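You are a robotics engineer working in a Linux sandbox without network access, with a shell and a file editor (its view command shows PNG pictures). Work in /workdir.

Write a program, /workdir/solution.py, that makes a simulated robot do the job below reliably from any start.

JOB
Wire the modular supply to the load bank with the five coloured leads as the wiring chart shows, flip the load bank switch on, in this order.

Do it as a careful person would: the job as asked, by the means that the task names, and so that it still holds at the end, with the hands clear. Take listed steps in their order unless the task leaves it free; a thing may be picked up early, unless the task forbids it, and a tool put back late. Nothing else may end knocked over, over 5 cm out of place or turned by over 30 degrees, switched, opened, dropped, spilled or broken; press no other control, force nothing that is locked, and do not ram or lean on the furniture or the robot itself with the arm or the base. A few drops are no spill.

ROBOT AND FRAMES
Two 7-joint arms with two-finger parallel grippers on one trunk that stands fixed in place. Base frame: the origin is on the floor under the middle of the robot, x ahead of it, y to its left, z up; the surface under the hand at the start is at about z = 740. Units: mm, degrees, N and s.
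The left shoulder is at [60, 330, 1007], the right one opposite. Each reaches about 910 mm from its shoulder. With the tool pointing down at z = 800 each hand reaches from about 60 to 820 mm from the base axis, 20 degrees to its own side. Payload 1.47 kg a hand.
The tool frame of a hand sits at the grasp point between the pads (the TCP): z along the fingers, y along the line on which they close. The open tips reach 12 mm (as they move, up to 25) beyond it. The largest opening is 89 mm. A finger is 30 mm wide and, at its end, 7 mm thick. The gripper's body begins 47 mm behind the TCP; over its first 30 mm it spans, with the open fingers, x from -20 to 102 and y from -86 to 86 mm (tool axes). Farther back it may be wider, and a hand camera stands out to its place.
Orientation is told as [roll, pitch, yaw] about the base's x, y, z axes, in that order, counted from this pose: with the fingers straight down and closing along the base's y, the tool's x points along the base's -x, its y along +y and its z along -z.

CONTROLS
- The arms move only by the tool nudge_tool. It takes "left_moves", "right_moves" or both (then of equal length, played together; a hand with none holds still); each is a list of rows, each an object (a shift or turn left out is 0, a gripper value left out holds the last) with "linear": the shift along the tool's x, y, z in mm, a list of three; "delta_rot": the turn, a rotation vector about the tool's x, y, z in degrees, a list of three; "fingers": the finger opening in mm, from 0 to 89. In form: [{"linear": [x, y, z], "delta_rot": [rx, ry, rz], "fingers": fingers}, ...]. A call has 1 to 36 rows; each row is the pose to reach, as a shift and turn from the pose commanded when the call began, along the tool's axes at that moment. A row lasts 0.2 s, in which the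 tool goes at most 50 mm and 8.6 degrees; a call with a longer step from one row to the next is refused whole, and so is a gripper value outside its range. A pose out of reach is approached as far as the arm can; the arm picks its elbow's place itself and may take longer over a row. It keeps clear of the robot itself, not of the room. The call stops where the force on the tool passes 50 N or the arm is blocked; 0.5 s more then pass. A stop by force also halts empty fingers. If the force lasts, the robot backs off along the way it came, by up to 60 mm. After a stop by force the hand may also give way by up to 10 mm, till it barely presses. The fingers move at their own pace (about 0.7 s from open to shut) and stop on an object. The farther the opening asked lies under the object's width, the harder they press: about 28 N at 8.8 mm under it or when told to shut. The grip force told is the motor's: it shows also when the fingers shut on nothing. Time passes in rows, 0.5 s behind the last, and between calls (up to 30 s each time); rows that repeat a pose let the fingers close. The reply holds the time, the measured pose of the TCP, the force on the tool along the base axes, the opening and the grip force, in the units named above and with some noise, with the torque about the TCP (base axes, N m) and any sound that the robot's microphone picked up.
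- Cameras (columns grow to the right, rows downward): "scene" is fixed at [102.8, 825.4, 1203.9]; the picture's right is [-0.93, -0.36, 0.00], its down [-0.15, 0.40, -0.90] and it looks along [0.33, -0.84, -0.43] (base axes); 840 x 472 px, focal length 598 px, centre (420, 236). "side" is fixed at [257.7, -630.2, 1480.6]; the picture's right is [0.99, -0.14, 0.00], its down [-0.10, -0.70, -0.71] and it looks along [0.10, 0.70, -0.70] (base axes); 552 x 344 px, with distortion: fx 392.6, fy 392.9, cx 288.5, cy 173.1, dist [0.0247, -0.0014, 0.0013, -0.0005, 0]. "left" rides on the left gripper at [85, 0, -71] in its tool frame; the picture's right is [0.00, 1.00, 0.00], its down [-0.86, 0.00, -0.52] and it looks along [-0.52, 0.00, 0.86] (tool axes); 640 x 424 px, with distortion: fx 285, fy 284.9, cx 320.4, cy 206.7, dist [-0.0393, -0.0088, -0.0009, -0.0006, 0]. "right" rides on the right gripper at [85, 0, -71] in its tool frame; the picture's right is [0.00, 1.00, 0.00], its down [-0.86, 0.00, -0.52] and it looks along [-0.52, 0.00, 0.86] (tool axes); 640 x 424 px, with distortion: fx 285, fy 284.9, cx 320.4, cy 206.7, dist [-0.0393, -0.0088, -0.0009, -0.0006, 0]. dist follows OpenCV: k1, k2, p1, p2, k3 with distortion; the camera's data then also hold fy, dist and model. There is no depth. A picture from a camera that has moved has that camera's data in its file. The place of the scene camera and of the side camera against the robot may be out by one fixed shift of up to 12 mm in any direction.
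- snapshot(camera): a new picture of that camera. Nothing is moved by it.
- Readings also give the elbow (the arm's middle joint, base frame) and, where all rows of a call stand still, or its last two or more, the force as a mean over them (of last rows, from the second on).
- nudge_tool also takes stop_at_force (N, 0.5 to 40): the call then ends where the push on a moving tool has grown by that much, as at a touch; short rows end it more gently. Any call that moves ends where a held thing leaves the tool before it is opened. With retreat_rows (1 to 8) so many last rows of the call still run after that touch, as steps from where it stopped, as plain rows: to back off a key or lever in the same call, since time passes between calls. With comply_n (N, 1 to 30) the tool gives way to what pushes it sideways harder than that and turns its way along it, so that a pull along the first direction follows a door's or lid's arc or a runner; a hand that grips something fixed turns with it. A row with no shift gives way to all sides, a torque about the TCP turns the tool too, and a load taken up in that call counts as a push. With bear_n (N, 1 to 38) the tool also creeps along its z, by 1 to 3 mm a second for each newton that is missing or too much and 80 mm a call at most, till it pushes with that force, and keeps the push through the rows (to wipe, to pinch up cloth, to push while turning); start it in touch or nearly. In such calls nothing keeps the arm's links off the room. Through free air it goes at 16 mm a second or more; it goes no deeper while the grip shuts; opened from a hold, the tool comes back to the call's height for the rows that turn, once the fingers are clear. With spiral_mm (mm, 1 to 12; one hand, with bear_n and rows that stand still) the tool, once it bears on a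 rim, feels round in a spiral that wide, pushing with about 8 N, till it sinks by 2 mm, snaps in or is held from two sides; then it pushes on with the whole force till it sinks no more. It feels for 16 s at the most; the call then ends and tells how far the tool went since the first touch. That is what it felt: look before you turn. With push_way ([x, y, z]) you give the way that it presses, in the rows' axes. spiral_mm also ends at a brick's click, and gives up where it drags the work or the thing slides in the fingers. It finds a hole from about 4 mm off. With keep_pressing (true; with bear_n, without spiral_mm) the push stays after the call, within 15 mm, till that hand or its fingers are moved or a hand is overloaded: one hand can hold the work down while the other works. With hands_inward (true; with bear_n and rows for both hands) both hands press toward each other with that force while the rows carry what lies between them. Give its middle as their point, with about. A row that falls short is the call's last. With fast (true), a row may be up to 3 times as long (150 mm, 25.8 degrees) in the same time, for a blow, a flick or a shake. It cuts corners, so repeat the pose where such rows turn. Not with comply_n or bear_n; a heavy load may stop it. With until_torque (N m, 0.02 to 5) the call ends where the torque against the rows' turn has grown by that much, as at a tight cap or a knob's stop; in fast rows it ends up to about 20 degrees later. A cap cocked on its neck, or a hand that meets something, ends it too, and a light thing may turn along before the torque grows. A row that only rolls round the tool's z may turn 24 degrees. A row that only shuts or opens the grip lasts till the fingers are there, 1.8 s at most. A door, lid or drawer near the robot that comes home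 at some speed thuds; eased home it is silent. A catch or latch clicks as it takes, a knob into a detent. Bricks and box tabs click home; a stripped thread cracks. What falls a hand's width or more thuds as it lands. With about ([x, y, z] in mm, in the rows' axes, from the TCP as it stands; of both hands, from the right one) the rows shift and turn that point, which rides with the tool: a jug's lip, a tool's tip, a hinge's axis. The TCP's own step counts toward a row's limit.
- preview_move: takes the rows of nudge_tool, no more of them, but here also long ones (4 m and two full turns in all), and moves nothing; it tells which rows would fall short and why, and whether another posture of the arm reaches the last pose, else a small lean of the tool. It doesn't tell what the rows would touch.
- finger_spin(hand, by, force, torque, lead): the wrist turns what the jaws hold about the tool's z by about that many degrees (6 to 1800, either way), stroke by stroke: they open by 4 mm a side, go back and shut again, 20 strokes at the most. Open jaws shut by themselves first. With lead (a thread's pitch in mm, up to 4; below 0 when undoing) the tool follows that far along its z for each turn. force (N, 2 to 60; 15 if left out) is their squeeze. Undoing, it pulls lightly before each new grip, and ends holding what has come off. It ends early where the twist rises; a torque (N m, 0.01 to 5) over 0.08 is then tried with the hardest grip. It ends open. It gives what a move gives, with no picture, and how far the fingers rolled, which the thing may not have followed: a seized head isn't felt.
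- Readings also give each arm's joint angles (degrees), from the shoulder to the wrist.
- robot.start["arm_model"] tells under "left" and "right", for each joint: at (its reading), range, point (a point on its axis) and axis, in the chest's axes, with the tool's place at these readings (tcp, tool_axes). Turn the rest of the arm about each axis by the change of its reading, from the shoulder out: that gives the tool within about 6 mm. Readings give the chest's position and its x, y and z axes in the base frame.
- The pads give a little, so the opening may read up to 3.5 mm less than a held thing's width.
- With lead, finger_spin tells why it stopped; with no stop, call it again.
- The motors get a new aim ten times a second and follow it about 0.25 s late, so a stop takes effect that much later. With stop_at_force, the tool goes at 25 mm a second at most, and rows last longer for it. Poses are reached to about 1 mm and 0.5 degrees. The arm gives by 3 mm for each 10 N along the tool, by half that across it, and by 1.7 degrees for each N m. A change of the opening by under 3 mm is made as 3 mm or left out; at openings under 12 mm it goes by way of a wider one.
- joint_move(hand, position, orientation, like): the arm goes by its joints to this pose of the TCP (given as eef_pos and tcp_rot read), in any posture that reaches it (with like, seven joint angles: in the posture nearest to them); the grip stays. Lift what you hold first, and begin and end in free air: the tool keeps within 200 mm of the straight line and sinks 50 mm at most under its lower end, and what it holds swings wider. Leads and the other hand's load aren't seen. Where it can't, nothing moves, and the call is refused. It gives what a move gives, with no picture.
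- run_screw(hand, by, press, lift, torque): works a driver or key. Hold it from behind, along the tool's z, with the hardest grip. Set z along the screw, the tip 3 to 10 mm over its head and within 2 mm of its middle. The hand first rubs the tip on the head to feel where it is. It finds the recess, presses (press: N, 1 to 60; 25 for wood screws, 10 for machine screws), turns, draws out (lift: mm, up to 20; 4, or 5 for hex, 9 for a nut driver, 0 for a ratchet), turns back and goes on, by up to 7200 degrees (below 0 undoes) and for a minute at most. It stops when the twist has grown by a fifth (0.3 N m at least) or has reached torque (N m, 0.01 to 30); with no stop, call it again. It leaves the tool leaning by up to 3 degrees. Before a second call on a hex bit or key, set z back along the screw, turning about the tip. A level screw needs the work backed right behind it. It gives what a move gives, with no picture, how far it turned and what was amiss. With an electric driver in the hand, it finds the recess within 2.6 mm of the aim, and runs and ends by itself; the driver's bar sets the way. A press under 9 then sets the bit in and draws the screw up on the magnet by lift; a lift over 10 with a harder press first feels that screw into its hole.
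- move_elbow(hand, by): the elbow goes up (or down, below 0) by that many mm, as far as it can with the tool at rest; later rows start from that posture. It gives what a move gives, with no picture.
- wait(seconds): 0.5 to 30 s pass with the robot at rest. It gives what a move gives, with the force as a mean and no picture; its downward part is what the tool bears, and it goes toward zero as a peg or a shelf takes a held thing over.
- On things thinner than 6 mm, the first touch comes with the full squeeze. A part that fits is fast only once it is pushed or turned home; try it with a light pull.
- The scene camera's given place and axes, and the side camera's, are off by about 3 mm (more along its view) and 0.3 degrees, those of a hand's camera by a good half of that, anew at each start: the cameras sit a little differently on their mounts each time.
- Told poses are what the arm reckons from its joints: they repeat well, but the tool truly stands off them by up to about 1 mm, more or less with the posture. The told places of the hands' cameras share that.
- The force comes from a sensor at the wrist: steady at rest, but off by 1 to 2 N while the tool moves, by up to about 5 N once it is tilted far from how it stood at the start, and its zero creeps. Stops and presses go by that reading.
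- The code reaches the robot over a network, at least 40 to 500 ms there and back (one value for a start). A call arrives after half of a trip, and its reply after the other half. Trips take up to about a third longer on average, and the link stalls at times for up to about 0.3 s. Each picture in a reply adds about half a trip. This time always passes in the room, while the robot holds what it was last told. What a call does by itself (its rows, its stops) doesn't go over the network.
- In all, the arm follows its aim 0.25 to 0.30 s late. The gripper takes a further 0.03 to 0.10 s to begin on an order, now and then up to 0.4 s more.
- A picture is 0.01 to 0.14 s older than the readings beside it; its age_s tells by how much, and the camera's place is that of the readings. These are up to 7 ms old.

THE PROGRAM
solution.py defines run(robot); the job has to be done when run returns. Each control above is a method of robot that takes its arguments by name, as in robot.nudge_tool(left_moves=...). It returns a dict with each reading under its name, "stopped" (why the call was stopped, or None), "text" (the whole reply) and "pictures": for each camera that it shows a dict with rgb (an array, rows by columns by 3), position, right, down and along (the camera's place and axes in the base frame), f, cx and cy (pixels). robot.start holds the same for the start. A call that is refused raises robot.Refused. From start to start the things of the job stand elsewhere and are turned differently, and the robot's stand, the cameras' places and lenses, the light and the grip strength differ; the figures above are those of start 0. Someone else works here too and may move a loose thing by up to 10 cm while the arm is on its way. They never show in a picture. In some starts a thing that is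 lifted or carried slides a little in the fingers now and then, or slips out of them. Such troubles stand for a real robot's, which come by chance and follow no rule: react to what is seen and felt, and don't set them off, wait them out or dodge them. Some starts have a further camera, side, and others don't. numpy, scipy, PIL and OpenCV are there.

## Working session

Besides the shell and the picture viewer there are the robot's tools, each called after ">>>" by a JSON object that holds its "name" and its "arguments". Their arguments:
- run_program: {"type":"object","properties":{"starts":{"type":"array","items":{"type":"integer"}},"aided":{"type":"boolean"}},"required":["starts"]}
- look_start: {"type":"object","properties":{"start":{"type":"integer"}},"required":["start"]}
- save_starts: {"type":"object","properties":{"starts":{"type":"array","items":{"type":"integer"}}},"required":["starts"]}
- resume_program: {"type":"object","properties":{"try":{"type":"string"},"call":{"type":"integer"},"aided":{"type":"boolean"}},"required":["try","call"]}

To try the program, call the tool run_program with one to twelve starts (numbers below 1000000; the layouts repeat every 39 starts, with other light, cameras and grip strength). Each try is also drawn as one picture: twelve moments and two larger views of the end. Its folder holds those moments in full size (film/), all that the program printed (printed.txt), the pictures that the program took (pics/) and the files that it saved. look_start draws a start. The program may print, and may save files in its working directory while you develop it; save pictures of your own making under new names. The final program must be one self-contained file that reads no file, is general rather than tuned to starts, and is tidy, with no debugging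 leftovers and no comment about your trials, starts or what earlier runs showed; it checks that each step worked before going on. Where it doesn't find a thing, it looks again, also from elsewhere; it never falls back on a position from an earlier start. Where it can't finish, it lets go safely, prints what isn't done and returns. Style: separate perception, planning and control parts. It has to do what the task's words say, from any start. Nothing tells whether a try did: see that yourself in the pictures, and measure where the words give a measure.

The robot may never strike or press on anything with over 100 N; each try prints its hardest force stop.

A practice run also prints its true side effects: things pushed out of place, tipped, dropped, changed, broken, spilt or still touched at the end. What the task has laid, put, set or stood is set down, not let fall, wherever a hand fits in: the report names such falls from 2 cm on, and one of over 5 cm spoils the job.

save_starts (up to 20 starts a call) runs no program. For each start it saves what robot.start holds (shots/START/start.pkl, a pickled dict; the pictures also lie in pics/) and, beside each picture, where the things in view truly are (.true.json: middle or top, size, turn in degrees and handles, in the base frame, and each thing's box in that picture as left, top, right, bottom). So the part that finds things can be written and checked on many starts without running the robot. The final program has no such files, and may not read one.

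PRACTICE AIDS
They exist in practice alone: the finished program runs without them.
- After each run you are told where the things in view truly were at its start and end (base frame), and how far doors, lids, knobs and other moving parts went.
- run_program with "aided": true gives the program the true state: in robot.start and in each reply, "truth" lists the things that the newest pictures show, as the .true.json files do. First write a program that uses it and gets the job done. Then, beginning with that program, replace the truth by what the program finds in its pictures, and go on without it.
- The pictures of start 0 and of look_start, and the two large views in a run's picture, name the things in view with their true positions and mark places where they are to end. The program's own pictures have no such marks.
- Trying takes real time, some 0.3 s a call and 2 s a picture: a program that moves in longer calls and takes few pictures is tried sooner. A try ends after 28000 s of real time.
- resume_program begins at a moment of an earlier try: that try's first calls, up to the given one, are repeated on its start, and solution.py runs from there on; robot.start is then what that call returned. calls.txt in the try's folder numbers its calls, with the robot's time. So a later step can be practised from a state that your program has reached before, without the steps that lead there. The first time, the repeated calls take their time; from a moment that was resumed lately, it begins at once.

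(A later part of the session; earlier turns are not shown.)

View /workdir/v/a.png

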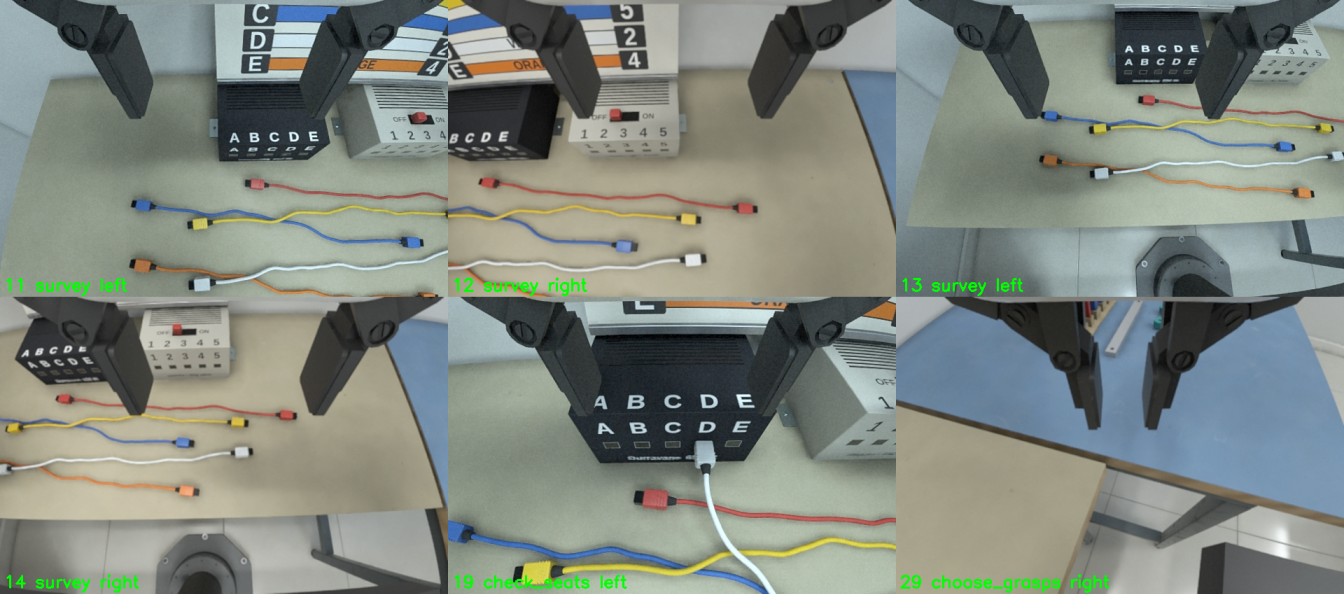

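```bash
cd /workdir && wc -l src/*.py && cat src/a_head.py src/b_perception.py
```

```text
  173 src/a_head.py
  494 src/b_perception.py
  375 src/c_planning.py
  252 src/d_control.py
  326 src/e_job.py
 1620 total
"""Wire the modular supply to the load bank as the chart shows, then switch the bank on.

Parts: equipment and geometry, perception, planning, control, and the job itself.
Units are mm, degrees and N. Once the two boxes are found, everything is told in the bench
frame: its origin is on the table, midway between the boxes in the plane of their front faces,
with x into the boxes, y to the left and z up. A pose is [x, y, z, lean, pitch, yaw].
The left hand serves the supply and the right hand the load bank.
"""
import contextlib
import functools
import itertools
from collections import Counter
from dataclasses import dataclass, field, replace

import cv2
import numpy as np
from scipy import ndimage, optimize, sparse
from scipy.spatial import cKDTree
from scipy.spatial.transform import Rotation

# ======================================================================================
# Equipment and geometry
# ======================================================================================

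HANDS = ("left", "right")
SIDE = {"left": 1, "right": -1}
COLOURS = ("red", "orange", "yellow", "blue", "white")
TABLE_HEIGHT = 740.0

# Blocks are given by their lowest and highest corner.
BOXES = {"left": ((0, 40, 0), (150, 210, 86)), "right": ((0, -210, 0), (150, -40, 86))}
KNOB_TRACK = ((33, -145, 86), (47, -105, 101))
CHART = ((98, -215, 86), (215, 215, 330))
CHART_FOOT, CHART_TILT = np.array([107.0, 0.0, 100.0]), 22.5
CHART_ROWS, CHART_TILE_Y = (157.5, 123.8, 90.2, 56.5, 23.0), 147.5
SOCKETS = {hand: np.array([(0.0, 125 * SIDE[hand] + 60 - 30 * k, 40.0) for k in range(5)])
           for hand in HANDS}
SOCKET_HALF_SIZE = {"left": (7.4, 5.6), "right": (6.2, 4.3)}
KNOB_OFF, KNOB_ON = np.array([40.0, -113.0, 93.0]), np.array([40.0, -137.0, 93.0])

# A plug is told by the centre of its coloured body; its black nose points along its own x.
BODY_HALF, NOSE_TIP, BOOT_END = np.array([12.0, 8.4, 7.0]), 21.0, -21.0
CORD_RADIUS, CORD_LENGTH, CORD_STEP = 2.6, 425.0, 4.0

# The fingertips' outline in the tool frame, fully open: the edges that the camera sees.
FINGER_EDGES = np.array([[(-16.4, 45.5, -11.2), (-16.4, 45.5, 9.8)],
                         [(-12.4, 45.5, 12.8), (8.6, 45.5, 12.8)],
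                         [(13.6, 47.5, 12.7), (13.6, 51.0, 12.7)],
                         [(13.6, 53.3, 10.8), (13.6, 53.3, 5.8)]])
OPEN, TIP_REACH = 89.0, 25.0

# A plug is held by its upper half, so that the fingers pass between plugs already seated:
# the TCP is then this far behind its centre and above its axis.
GRIP_BACK, GRIP_RISE = 7.0, 25.0


def other_hand(hand):
    return HANDS[hand == HANDS[0]]


def pose(position, yaw=0.0, pitch=0.0, lean=0.0):
    return np.array([*position, lean, pitch, yaw], float)


def moved(start, shift):
    return start + np.array([*shift, 0, 0, 0], float)


def turn(yaw, pitch=0.0, roll=0.0):
    return Rotation.from_euler("xyz", [roll, pitch, yaw], degrees=True).as_matrix()


def tool_axes(tool):
    return turn(tool[5], tool[4], tool[3]) * [-1, 1, -1]


def direction(heading):
    return np.array([np.cos(np.radians(heading)), np.sin(np.radians(heading)), 0.0])


def heading_of(vector):
    return np.degrees(np.arctan2(vector[1], vector[0]))


def wrapped(angle, around=0.0):
    return (angle - around + 180) % 360 - 180 + around


def grid(xs, ys, zs):
    return np.stack(np.meshgrid(xs, ys, zs, indexing="ij"), -1).reshape(-1, 3).astype(float)


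def corners(block):
    return grid(*zip(*block))


def distance_to_blocks(points, blocks):
    gaps = [np.maximum(np.subtract(low, points), np.subtract(points, high)) for low, high in blocks]
    return np.min([np.linalg.norm(np.maximum(gap, 0), axis=-1) + np.minimum(gap.max(-1), 0)
                   for gap in gaps], 0)


def finger_blocks(opening):
    """Both fingers with their links, as blocks in the tool frame."""
    inner = opening / 2
    tip = TIP_REACH - 13 * max(0.0, (opening - 30) / 59) ** 2
    blocks = [((-15, inner, tip - 42), (15, inner + 7, tip)),
              ((-8, inner, tip - 42), (8, inner + 13, tip - 8))]
    for rise, reach in ((31, 19), (41, 28), (49, 39), (57, 53 - 0.12 * opening)):
        blocks.append(((-11, inner + 4, -65), (11, inner + reach, tip - rise)))
    return blocks + [((lo[0], -hi[1], lo[2]), (hi[0], -lo[1], hi[2])) for lo, hi in blocks]


def hand_blocks(opening):
    """Fingers, palm, camera and wrist housing, as blocks in the tool frame."""
    return finger_blocks(opening) + [((-24, -51, -60), (24, 51, -46)),
                                     ((-28, -54, -86), (28, 54, -60)),
                                     ((-37, -54, -140), (37, 54, -86)),
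                                     ((73, -15, -97), (112, 15, -61)),
                                     ((37, -8, -125), (73, 8, -87)),
                                     ((-57, -30, -118), (-28, 30, -78))]


def resampled(line, spacing):
    lengths = np.r_[0, np.cumsum(np.linalg.norm(np.diff(line, axis=0), axis=1))]
    marks = np.arange(0, lengths[-1] + spacing, spacing)
    return np.stack([np.interp(marks, lengths, column) for column in line.T], 1)


def climb(score, start, steps, halvings=4):
    """Pattern search for the highest score; a step of 0 keeps that parameter fixed."""
    best, steps = np.array(start, float), np.array(steps, float)
    top = score(best)
    for _ in range(halvings):
        for _ in range(8):
            before = top
            for axis in np.flatnonzero(steps):
                for sign in (1, -1):
                    trial = best.copy()
                    trial[axis] += sign * steps[axis]
                    value = score(trial)
                    if value > top:
                        best, top = trial, value
                        break
            if top == before:
                break
        steps /= 2
    return best, top


@dataclass
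class Plug:
    centre: np.ndarray
    heading: float
    pitch: float = 0.0
    roll: float = 0.0
    score: float = 0.0

    @property
    def values(self):
        return np.array([*self.centre, self.heading, self.pitch, self.roll])

    def at(self, along):
        """The point on the plug's axis that far from its centre toward the nose."""
        return self.centre + np.multiply.outer(along, turn(self.heading, self.pitch)[:, 0])


@dataclass
class Lead:
    """What a look over the table shows of one lead; the cord runs from end 0 to end 1."""
    cord: np.ndarray
    plugs: list


# ======================================================================================
# Perception
# ======================================================================================

# Pixel labels; those of the leads' colours are their indices in COLOURS.
RED, ORANGE, YELLOW, BLUE, WHITE, TABLE, DARK, GREY, HIDDEN = range(9)
HUES = {RED: (-6, 40), ORANGE: (-66, -6), YELLOW: (-110, -66), BLUE: (100, 160)}
PLUG_SEEN = 0.45


class Picture:
    """A hand camera's picture, with the camera's and the tool's place."""

    def __init__(self, shot, position, axes, tool, opening, table_chroma=None):
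        self.lens, self.position, self.axes, self.tool = shot, position, axes, tool
        self.rgb = cv2.GaussianBlur(shot["rgb"].astype(np.float32), (0, 0), 0.7)
        self.grey = self.rgb.mean(2)
        logs = np.log(self.rgb + 4)
        self.chroma = logs[..., [0, 2]] - logs[..., [1]]
        self.hidden = self.outline([self.from_tool(corners(block))
                                    for block in finger_blocks(opening)], margin=2)
        self.hidden[-22:] = True
        self.table_chroma = self._table_chroma() if table_chroma is None else table_chroma
        self.labels = self._labels()
        value = self.rgb.max(2) + 1
        self.dimness = np.clip((0.65 - value / cv2.dilate(value, np.ones((7, 7)))) / 0.2, -1, 1)

    def from_tool(self, points):
        return self.tool[:3] + points @ tool_axes(self.tool).T

    def project(self, points):
        local = (points - self.position) @ self.axes.T
        depth = np.maximum(local[..., 2], 1.0)
        x, y = local[..., 0] / depth, local[..., 1] / depth
        k1, k2, p1, p2, k3 = self.lens["dist"]
        r2 = np.minimum(x * x + y * y, 2.5)
        gain = 1 + r2 * (k1 + r2 * (k2 + r2 * k3))
        near = r2 < 2.5
        u = x * gain + near * (2 * p1 * x * y + p2 * (r2 + 2 * x * x))
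        v = y * gain + near * (2 * p2 * x * y + p1 * (r2 + 2 * y * y))
        return np.stack([u * self.lens["f"] + self.lens["cx"],
                         v * self.lens["fy"] + self.lens["cy"]], -1)

    def sample(self, image, points):
        u, v = np.moveaxis(self.project(points), -1, 0)
        return ndimage.map_coordinates(image, [v, u], order=1, mode="nearest")

    def labels_at(self, points, labels=None):
        u, v = np.moveaxis(np.rint(self.project(points)).astype(int), -1, 0)
        height, width = self.labels.shape
        found = (self.labels if labels is None else labels)[v.clip(0, height - 1), u.clip(0, width - 1)]
        return np.where((u >= 0) & (u < width) & (v >= 0) & (v < height), found, HIDDEN)

    def outline(self, solids, margin=0):
        """Mask of the pixels that these convex solids cover."""
        mask = np.zeros(self.grey.shape, np.uint8)
        for solid in solids:
            pixels = np.rint(self.project(solid).clip(-9999, 9999)).astype(np.int32)
            cv2.fillConvexPoly(mask, cv2.convexHull(pixels), 1)
        return cv2.dilate(mask, np.ones((2 * margin + 1,) * 2, np.uint8)) > 0

    def _table_chroma(self):
        """The commonest warm, pale colour: the camera's cast is measured against it."""
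        warmth = -self.chroma[..., 1]
        pale = ~self.hidden & (self.grey > 50) & (warmth < 0.5) & (abs(self.chroma[..., 0]) < 0.3)
        warm = pale & (warmth >= np.percentile(warmth[pale], 60))
        return np.median(self.chroma[warm], 0)

    def _labels(self):
        u, v = np.moveaxis(self.chroma - self.table_chroma, -1, 0)
        strength, hue = np.hypot(u, v), np.degrees(np.arctan2(v, u))
        coolness = 0.92 * v - 0.4 * u
        plain = ((strength < 0.05) & ~self.hidden).astype(np.float32)
        usual = np.median(self.grey[plain > 0]) if plain.any() else 120.0
        spread = lambda image: cv2.blur(cv2.blur(image, (31, 31)), (31, 31))
        light = self.grey / ((spread(self.grey * plain) + 0.02 * usual) / (spread(plain) + 0.02))

        labels = np.where(coolness > 0.055, GREY, TABLE).astype(np.uint8)
        labels[(coolness > 0.095) & (light > 0.55)] = WHITE
        labels[light < 0.5] = DARK
        vivid = (strength > 0.27) & (strength * (self.rgb.max(2) + 4) > 20)
        for label, (low, high) in HUES.items():
            labels[vivid & (hue >= low) & (hue < high)] = label
        near_blue = ndimage.binary_dilation(labels == BLUE, iterations=3)
        labels[(labels == WHITE) & near_blue & (light < 1.15)] = GREY
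        labels[self.hidden] = HIDDEN
        return labels


def camera_offset(pictures):
    """How far the camera truly sits from its told place, in tool axes, judged by the fingers.

    The pictures are taken with the fingers fully open, each before another background.
    """
    picture = pictures[0]
    brightest = np.max([other.grey for other in pictures], 0)
    counts = (10, 8, 4, 4)
    half = np.concatenate([np.linspace(*edge, n) for edge, n in zip(FINGER_EDGES, counts)])
    half_way = np.repeat(FINGER_EDGES[:, 1] - FINGER_EDGES[:, 0], counts, 0)
    points, ways = (np.concatenate([a, a * [1, -1, 1]]) for a in (half, half_way))
    middles = np.sign(points) * [0, 48, 0]
    seen = lambda at, offset: picture.project(picture.from_tool(at - offset))

    offset = np.zeros(3)
    for reach in (14, 4, 2.5):
        pixels = seen(points, offset)
        normals = (seen(points + 0.01 * ways, offset) - pixels)[:, ::-1] * [-1, 1]
        normals *= np.sign(((pixels - seen(middles, offset)) * normals).sum(1))[:, None]
        normals /= np.linalg.norm(normals, axis=1, keepdims=True)
        steps = np.arange(-reach, reach, 0.1)
        probes = pixels[:, None] + steps[:, None] * normals[:, None]
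        slopes = np.gradient(ndimage.map_coordinates(brightest, probes.T[::-1]).T, 0.1, axis=1)
        edges, weights = steps[slopes.argmax(1)], np.clip(slopes.max(1) / 15, 0, 1)
        # The fourth unknown is the bias that blur gives to all edges alike.
        misfit = lambda v: weights * (((seen(points, v[:3]) - pixels) * normals).sum(1) + v[3] - edges)
        offset = optimize.least_squares(misfit, [*offset, 0], loss="cauchy", f_scale=0.4).x[:3]
    return offset


def find_boxes(pictures):
    """The bench frame as [x, y, yaw] in the base frame, or None if the boxes aren't seen."""
    ys = np.linspace(46, 204, 6)
    box = np.concatenate([grid([28, 55], ys, [86]), grid([0], ys, [22, 53, 80])])
    around = np.concatenate([grid([-8, -30], np.linspace(-200, 200, 11), [0]),
                             grid([0], [-225, -25, 0, 25, 225], [0])])
    parts = ((box, {DARK: 1}), (box * [1, -1, 1], {GREY: 1, WHITE: 1}),
             (around, {TABLE: 1, RED: 0, ORANGE: 0, YELLOW: 0, BLUE: 0}))

    def scores(origins, yaw):
        total = 0
        for points, worth in parts:
            table = np.array([worth.get(label, -1) for label in range(HIDDEN)] + [0])
            placed = origins[:, None] + points @ turn(yaw).T
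            total = total + np.mean([table[p.labels_at(placed)].mean(1) for p in pictures], 0)
        return total / len(parts)

    origins = grid(np.arange(380, 720, 12), np.arange(-220, 300, 12), [TABLE_HEIGHT])
    yaws = np.arange(-20, 21, 5)
    coarse = np.array([scores(origins, yaw) for yaw in yaws])
    row, column = np.unravel_index(coarse.argmax(), coarse.shape)
    best, score = climb(lambda v: scores(np.array([[*v[:2], TABLE_HEIGHT]]), v[2])[0],
                        [*origins[column, :2], yaws[row]], [6, 6, 2], halvings=2)
    return best if score > 0.45 else None


def socket_shift(pictures, hand):
    """How far that box's row of sockets lies from its expected place, or None if not seen."""
    def rings(grow):
        y, z = np.add(SOCKET_HALF_SIZE[hand], grow)
        ring = np.concatenate([grid([0], np.linspace(-y, y, 7), [-z, z]),
                               grid([0], [-y, y], np.linspace(-z, z, 5))])
        return (SOCKETS[hand][:, None] + ring).reshape(-1, 3)

    inner, outer = rings(0), rings(2)
    images = [np.log(picture.grey + 10) for picture in pictures]

    def contrast(shifts):
        shifts = np.reshape(shifts, (-1, 1, 3))
        return SIDE[hand] * np.mean([(p.sample(image, inner + shifts) - p.sample(image, outer + shifts)).mean(1)
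                                     for p, image in zip(pictures, images)], 0)

    trials = grid(np.arange(-14, 15, 2), np.arange(-14, 15, 2), np.arange(-6, 7, 2))
    rough = trials[contrast(trials).argmax()]
    fit = optimize.minimize(lambda shift: -contrast(shift)[0], rough, method="Nelder-Mead",
< truncated lines 346-393 >
...ls[hand]).T
        _, places[hand] = optimize.linear_sum_assignment(-likeness)
        if likeness[range(5), places[hand]].min() < 0.55:
            return None

    bar = grid([0], np.r_[-110:-60:5, 65:115:5], [-3, 0, 3]) @ turn(0, CHART_TILT).T
    shares = np.array([np.bincount(chart.labels_at(row + bar), minlength=9)[:5] / len(bar) for row in rows])
    _, colours = optimize.linear_sum_assignment(-shares)
    if np.sort(shares[range(5), colours])[1] < 0.5:
        return None
    return {COLOURS[colour]: {hand: int(places[hand][row]) for hand in HANDS}
            for row, colour in enumerate(colours)}


def _round_part(back, front, back_radius, front_radius):
    angles = np.arange(8) * np.pi / 4
    return np.array([(x, radius * np.cos(a), radius * np.sin(a))
                     for x, radius in ((back, back_radius), (front, front_radius)) for a in angles])


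class PlugMatcher:
    """Scores how well a plug of one colour, in some pose near a point, explains the pictures."""

    # Stub of cord, boot, body and nose, from back to front.
    PARTS = (_round_part(BOOT_END - 10, BOOT_END, CORD_RADIUS, CORD_RADIUS),
             _round_part(BOOT_END, -BODY_HALF[0], 3.2, 5.0),
             corners((-BODY_HALF, BODY_HALF)),
             corners(((BODY_HALF[0], -6.2, -4.4), (NOSE_TIP, 6.2, 4.4))))
    POINTS = np.concatenate(PARTS)
    STARTS = np.cumsum([len(part) for part in PARTS])[:-1]
    SPANS = np.array([(part[:, 0].min(), part[:, 0].max()) for part in PARTS])
    SIZE, REACH = 160, 52.0

    def __init__(self, pictures, colour, near, parts=(0, 1, 2, 3)):
        self.parts = parts
        self.views = [self._view(picture, COLOURS.index(colour), near) for picture in pictures]

    def _view(self, picture, label, near):
        """An enlarged cut-out, as evidence for the lead's colour and for black."""
        labels = picture.labels
        unknown = ((labels <= WHITE) & (labels != label)) | (labels == HIDDEN)
        coloured = np.where(labels == label, 1.0, unknown - 1.0)
        black = np.where(labels == DARK, 1.0, np.where(unknown, 0.0, picture.dimness))
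        black[picture.outline([corners(BOXES["left"])], 1) & (labels == DARK)] = 0
        on_bank = picture.outline([corners(BOXES["right"])], 1)
        if label == WHITE:
            coloured[on_bank & ((labels == WHITE) | (labels == GREY))] = 0
        middle, beside = picture.project(np.array([near, near + picture.axes[0]]))
        zoom = self.SIZE / (2 * self.REACH * np.linalg.norm(beside - middle))
        shift = self.SIZE / 2 - zoom * middle
        cut = lambda image: cv2.warpAffine(image.astype(np.float32), np.c_[zoom * np.eye(2), shift],
                                           (self.SIZE, self.SIZE))
        return picture, zoom, shift, cut(coloured), cut(black)

    def score(self, values):
        """About 1 for a plug in full view at [x, y, z, heading, pitch, roll], and below 0 for none."""
        axes = turn(*values[3:])
        points = values[:3] + self.POINTS @ axes.T
        total = 0.0
        for picture, zoom, shift, coloured, black in self.views:
            pixels = np.split(np.rint(16 * (zoom * picture.project(points) + shift)).astype(np.int32), self.STARTS)
            eye = (picture.position - values[:3]) @ axes[:, 0]
            remoteness = np.maximum(self.SPANS[:, 0] - eye, eye - self.SPANS[:, 1])
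            canvas = np.zeros((self.SIZE, self.SIZE), np.uint8)
            for part in sorted(self.parts, key=lambda k: -remoteness[k]):
                cv2.fillConvexPoly(canvas, cv2.convexHull(pixels[part]), 1 + part % 2, shift=4)
            total += coloured[canvas == 1].sum() + 1.5 * black[canvas == 2].sum()
        return total / len(self.views) / (800 * (self.SIZE / (2 * self.REACH)) ** 2)

    def refine(self, plug, steps):
        values, score = climb(self.score, plug.values, steps)
        return Plug(values[:3], *values[3:], score)

    def search(self, near):
        """The best plug lying level round that point, whichever way it heads."""
        headings = sorted(range(0, 360, 20), key=lambda h: -self.score(Plug(near, h).values))
        rough = [climb(self.score, Plug(near, heading).values, [4, 4, 0, 12, 0, 0], halvings=2)
                 for heading in (headings[0], headings[0] + 180, headings[2])]
        values, _ = max(rough, key=lambda fit: fit[1])
        return self.refine(Plug(values[:3], values[3]), [1.5, 1.5, 0, 4, 0, 0])


class TableMap:
    """The pixel labels of some pictures, laid out on the table."""

    CELL = 2.0

    def __init__(self, pictures, low=(-520, -660), high=(100, 660), whole=True):
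        self.pictures, self.low = pictures, np.array(low, float)
        xs, ys = (np.arange(a, b, self.CELL) for a, b in zip(low, high))
        points = grid(xs, ys, [4]).reshape(len(xs), len(ys), 3)
        self.labels = np.full(points.shape[:2], HIDDEN, np.uint8)
        nearest = np.full(points.shape[:2], np.inf)
        for picture in pictures:
            fixtures = picture.outline([corners(block) for block in (*BOXES.values(), CHART)], 2)
            labels = picture.labels_at(points, np.where(fixtures, HIDDEN, picture.labels))
            distance = np.linalg.norm(points - picture.position, axis=-1)
            better = (labels != HIDDEN) & (distance < nearest)
            self.labels[better], nearest[better] = labels[better], distance[better]
        self.top = self._table_top() if whole else np.ones(self.labels.shape, bool)

    def _table_top(self):
        """The table is square to the boxes: the longest runs of rows and of columns that show it."""
        def longest_run(shown):
            runs, _ = ndimage.label(ndimage.binary_closing(shown, iterations=8))
            run = (runs > 0) & (runs == np.bincount(runs[runs > 0], minlength=1).argmax())
            return ndimage.binary_erosion(run, iterations=1)

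        bare, seen = self.labels == TABLE, self.labels != HIDDEN
        rows = longest_run(bare.sum(1) > 0.3 * np.maximum(seen.sum(1), 600 / self.CELL))
        return np.outer(rows, longest_run(bare[rows].sum(0) > 0.3 * seen[rows].sum(0)))

    def bulky(self):
        """For each cell, the label of the plug body that covers it, or TABLE."""
        bulky = np.full(self.labels.shape, TABLE, np.uint8)
        for label in range(len(COLOURS)):
            bodies = ndimage.binary_opening((self.labels == label) & self.top, iterations=3)
            bulky[ndimage.binary_dilation(bodies, iterations=2)] = label
        return bulky

    def places(self, cells):
        return self.low + self.CELL * np.asarray(cells)

    def read(self, image, places):
        cells = np.rint((np.asarray(places)[..., :2] - self.low) / self.CELL).astype(int)
        return image[tuple(np.moveaxis(cells.clip(0, np.array(image.shape) - 1), -1, 0))]

    def mask(self, colour):
        """The cells of that lead, without specks."""
        mask = (self.labels == COLOURS.index(colour)) & self.top
        blobs, _ = ndimage.label(mask, np.ones((3, 3)))
        return mask & (np.bincount(blobs.ravel())[blobs] >= 10)

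    def loose_plugs(self, colour, around=(0, 0), reach=np.inf):
        """Plugs of that colour that lie on the table, the clearest first."""
        density = ndimage.gaussian_filter(self.mask(colour).astype(float), 5 / self.CELL)
        peaks = np.argwhere((density == ndimage.maximum_filter(density, 11)) & (density > 0.42))
        peaks = peaks[np.linalg.norm(self.places(peaks) - around, axis=1) < reach]
        plugs = []
        for cell in sorted(peaks, key=lambda cell: -density[tuple(cell)])[:6]:
            near = np.array([*self.places(cell), BODY_HALF[2]])
            seeing = [p for p in self.pictures if p.labels_at(near) != HIDDEN]
            if seeing:
                picture = min(seeing, key=lambda p: np.linalg.norm(p.position - near))
                plugs.append(PlugMatcher([picture], colour, near).search(near))
        distinct = []
        for plug in sorted(plugs, key=lambda plug: -plug.score):
            if plug.score > PLUG_SEEN and all(np.linalg.norm(plug.centre - other.centre) > 25 for other in distinct):
                distinct.append(plug)
        return distinct

    def trace(self, colour, start=None, end=None):
        """The cord as points on the table; an end that isn't given is the farthest one seen."""
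        mask = self.mask(colour)
        regions, _ = ndimage.label(ndimage.distance_transform_edt(~mask) < 32 / self.CELL)
        if not mask.any():
            return None
        region = regions == np.bincount(regions[mask]).argmax()
        cells, own = np.argwhere(region), mask[region]
        costs = np.where(self.labels == TABLE, 20.0, 5.0)
        costs[mask] = 1 + 1 / ndimage.distance_transform_edt(mask)[mask]
        tree = cKDTree(self.places(cells))
        pairs = tree.query_pairs(1.5 * self.CELL, output_type="ndarray")
        lengths = np.linalg.norm(cells[pairs[:, 0]] - cells[pairs[:, 1]], axis=1)
        graph = sparse.csr_matrix((lengths * costs[region][pairs].mean(1), pairs.T), (len(cells),) * 2)

        def walk(source):
            distance, previous = sparse.csgraph.dijkstra(graph, False, source, return_predecessors=True)
            return np.where(own, distance, -1).argmax(), previous

        first = walk(own.argmax())[0] if start is None else tree.query(start[:2])[1]
        farthest, previous = walk(first)
        path = [farthest if end is None else tree.query(end[:2])[1]]
        while path[-1] != first:
            path.append(previous[path[-1]])
        cord = ndimage.gaussian_filter1d(self.places(cells[path[::-1]]), 2.5, axis=0, mode="nearest")
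        return resampled(cord, CORD_STEP)

    def lead(self, colour, seated):
        """That lead, or None; seated lists the sockets that already hold a plug of it."""
        plugs = [plug for plug in self.loose_plugs(colour)
                 if not any(np.linalg.norm((plug.centre - socket)[:2]) < 50 for socket in seated)]
        plugs = (plugs[:2 - len(seated)] + [None, None])[:2]
        ends = [plug.at(BOOT_END) for plug in plugs if plug] + [socket - [35, 0, 0] for socket in seated]
        cord = self.trace(colour, *ends)
        if cord is None:
            return None
        if seated and not plugs[0]:
            cord = cord[::-1]
        return Lead(cord, plugs)

    def lies_on(self, leads):
        """Pairs (upper, lower) of colours: where two leads cross, the upper one stays in view."""
        lines = {}
        for colour, lead in leads.items():
            bodies = [np.linspace(plug.at(-12), plug.at(12), 25)[:, :2] for plug in lead.plugs if plug]
            line = np.concatenate([resampled(lead.cord, 1.0), *bodies])
            lines[colour] = line, self.read(self.labels, line) == COLOURS.index(colour)
        shown = {}
        for a, b in itertools.permutations(lines, 2):
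            close = cKDTree(lines[b][0]).query(lines[a][0])[0] < 4
            if close.any():
                shown[a, b] = lines[a][1][close].mean()
        return {(a, b) for a, b in shown if shown[a, b] > shown[b, a] + 0.1}


def plug_in_view(picture, colour, near):
    """The plug of that colour that lies nearest that point in a close picture, or None."""
    local = TableMap([picture], near[:2] - 120, near[:2] + 120, whole=False)
    plugs = local.loose_plugs(colour, near[:2], reach=45)
    return (plugs[0] if plugs else None), local


def plug_in_two_views(earlier, latest, colour, plug):
    """That plug with its height, pitch and roll; None if the two pictures don't agree on it."""
    matcher = PlugMatcher([earlier, latest], colour, plug.centre)
    flat = matcher.refine(matcher.refine(plug, [1, 1, 2, 3, 0, 0]), [1, 1, 1, 2, 6, 0])
    rolled = max((matcher.refine(replace(flat, roll=roll), [1, 1, 1, 2, 3, 8]) for roll in (-25, 25, 90)),
                 key=lambda fit: fit.score)
    plug = rolled if rolled.score > flat.score + 0.012 else flat
    if plug.centre[2] < -1 or PlugMatcher([latest], colour, plug.centre).score(plug.values) < 0.3:
        return None
    plug.pitch = np.clip(plug.pitch, -20, 20) * (abs(plug.pitch) > 3)
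    plug.centre[2] = max(plug.centre[2], BODY_HALF[2] + BODY_HALF[0] * abs(np.sin(np.radians(plug.pitch))))
    return plug


def cord_in_view(picture, colour, near):
    """A point of that cord close to near and the cord's heading there, or None."""
    local = TableMap([picture], near[:2] - 60, near[:2] + 60, whole=False)
    places = local.places(np.argwhere(local.mask(colour)))
    gaps = np.linalg.norm(places - near[:2], axis=1)
    if len(places) == 0 or gaps.min() > 15:
        return None
    piece = places[np.linalg.norm(places - places[gaps.argmin()], axis=1) < 16]
    return piece.mean(0), heading_of(np.linalg.svd(piece - piece.mean(0))[2][0])


def plug_in_hand(picture, ahead):
    """The held plug, given how far ahead of the TCP its centre is; None if it isn't seen.

    Its height and pitch follow from three edges between black and colour: the front of the
    body, and both ends of the boot.
    """
    expected = picture.from_tool(np.array([-ahead, 0, GRIP_RISE]))
    brightness = np.log(picture.rgb.max(2) + 8)
    angles = np.radians(np.linspace(-40, 40, 7))

    def arc(x, radius):
        return np.c_[np.full(len(angles), x), radius * np.sin(angles), radius * np.cos(angles)]

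    across = np.linspace(-4, 4, len(angles))
    coloured = np.array([grid([10.6], across, [7]), arc(-12, 6.0), arc(-22.0, CORD_RADIUS)])
    black = np.array([grid([13.4], across, [7]), arc(-12, 4.0), arc(-19.2, CORD_RADIUS)])

    def contrast(values):
        points = expected + [0, 0, values[0]] + np.array([coloured, black]) @ turn(picture.tool[5], values[1]).T
        bright, dark = picture.sample(brightness, points).mean(2)
        return np.sqrt((bright - dark).clip(0)).mean()

    rough = max(itertools.product(np.arange(-9, 9.1, 0.75), range(-30, 31, 3)), key=contrast)
    (higher, pitch), score = climb(contrast, rough, [0.4, 1.5])
    return Plug(expected + [0, 0, higher], picture.tool[5], pitch, score=score) if score > 0.7 else None


def seat_gap(picture, colour, socket):
    """How far that plug stands out of its seat in that socket; None if it isn't in it."""
    home = socket - [BODY_HALF[0], 0, 0]
    matcher = PlugMatcher([picture], colour, home, parts=(1, 2))
    gap = max(np.arange(-3, 12), key=lambda gap: matcher.score(Plug(home - [gap, 0, 0], 0).values))
    plug = matcher.refine(Plug(home - [gap, 0, 0], 0), [0.5, 1, 0, 0, 0, 0])
    return home[0] - plug.centre[0] if plug.score > 0.1 else None


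def knob_place(picture):
    """Where the switch's red knob stands on its track, or None."""
    top = grid([-4, 0, 4], np.arange(-5, 6), [6])
    places = np.linspace(KNOB_OFF + [0, 10, 0], KNOB_ON - [0, 10, 0], 45)
    redness = (picture.labels_at(places[:, None] + top) == RED).mean(1)
    return places[redness > 0.9 * redness.max()].mean(0) if redness.max() > 0.6 else None
```

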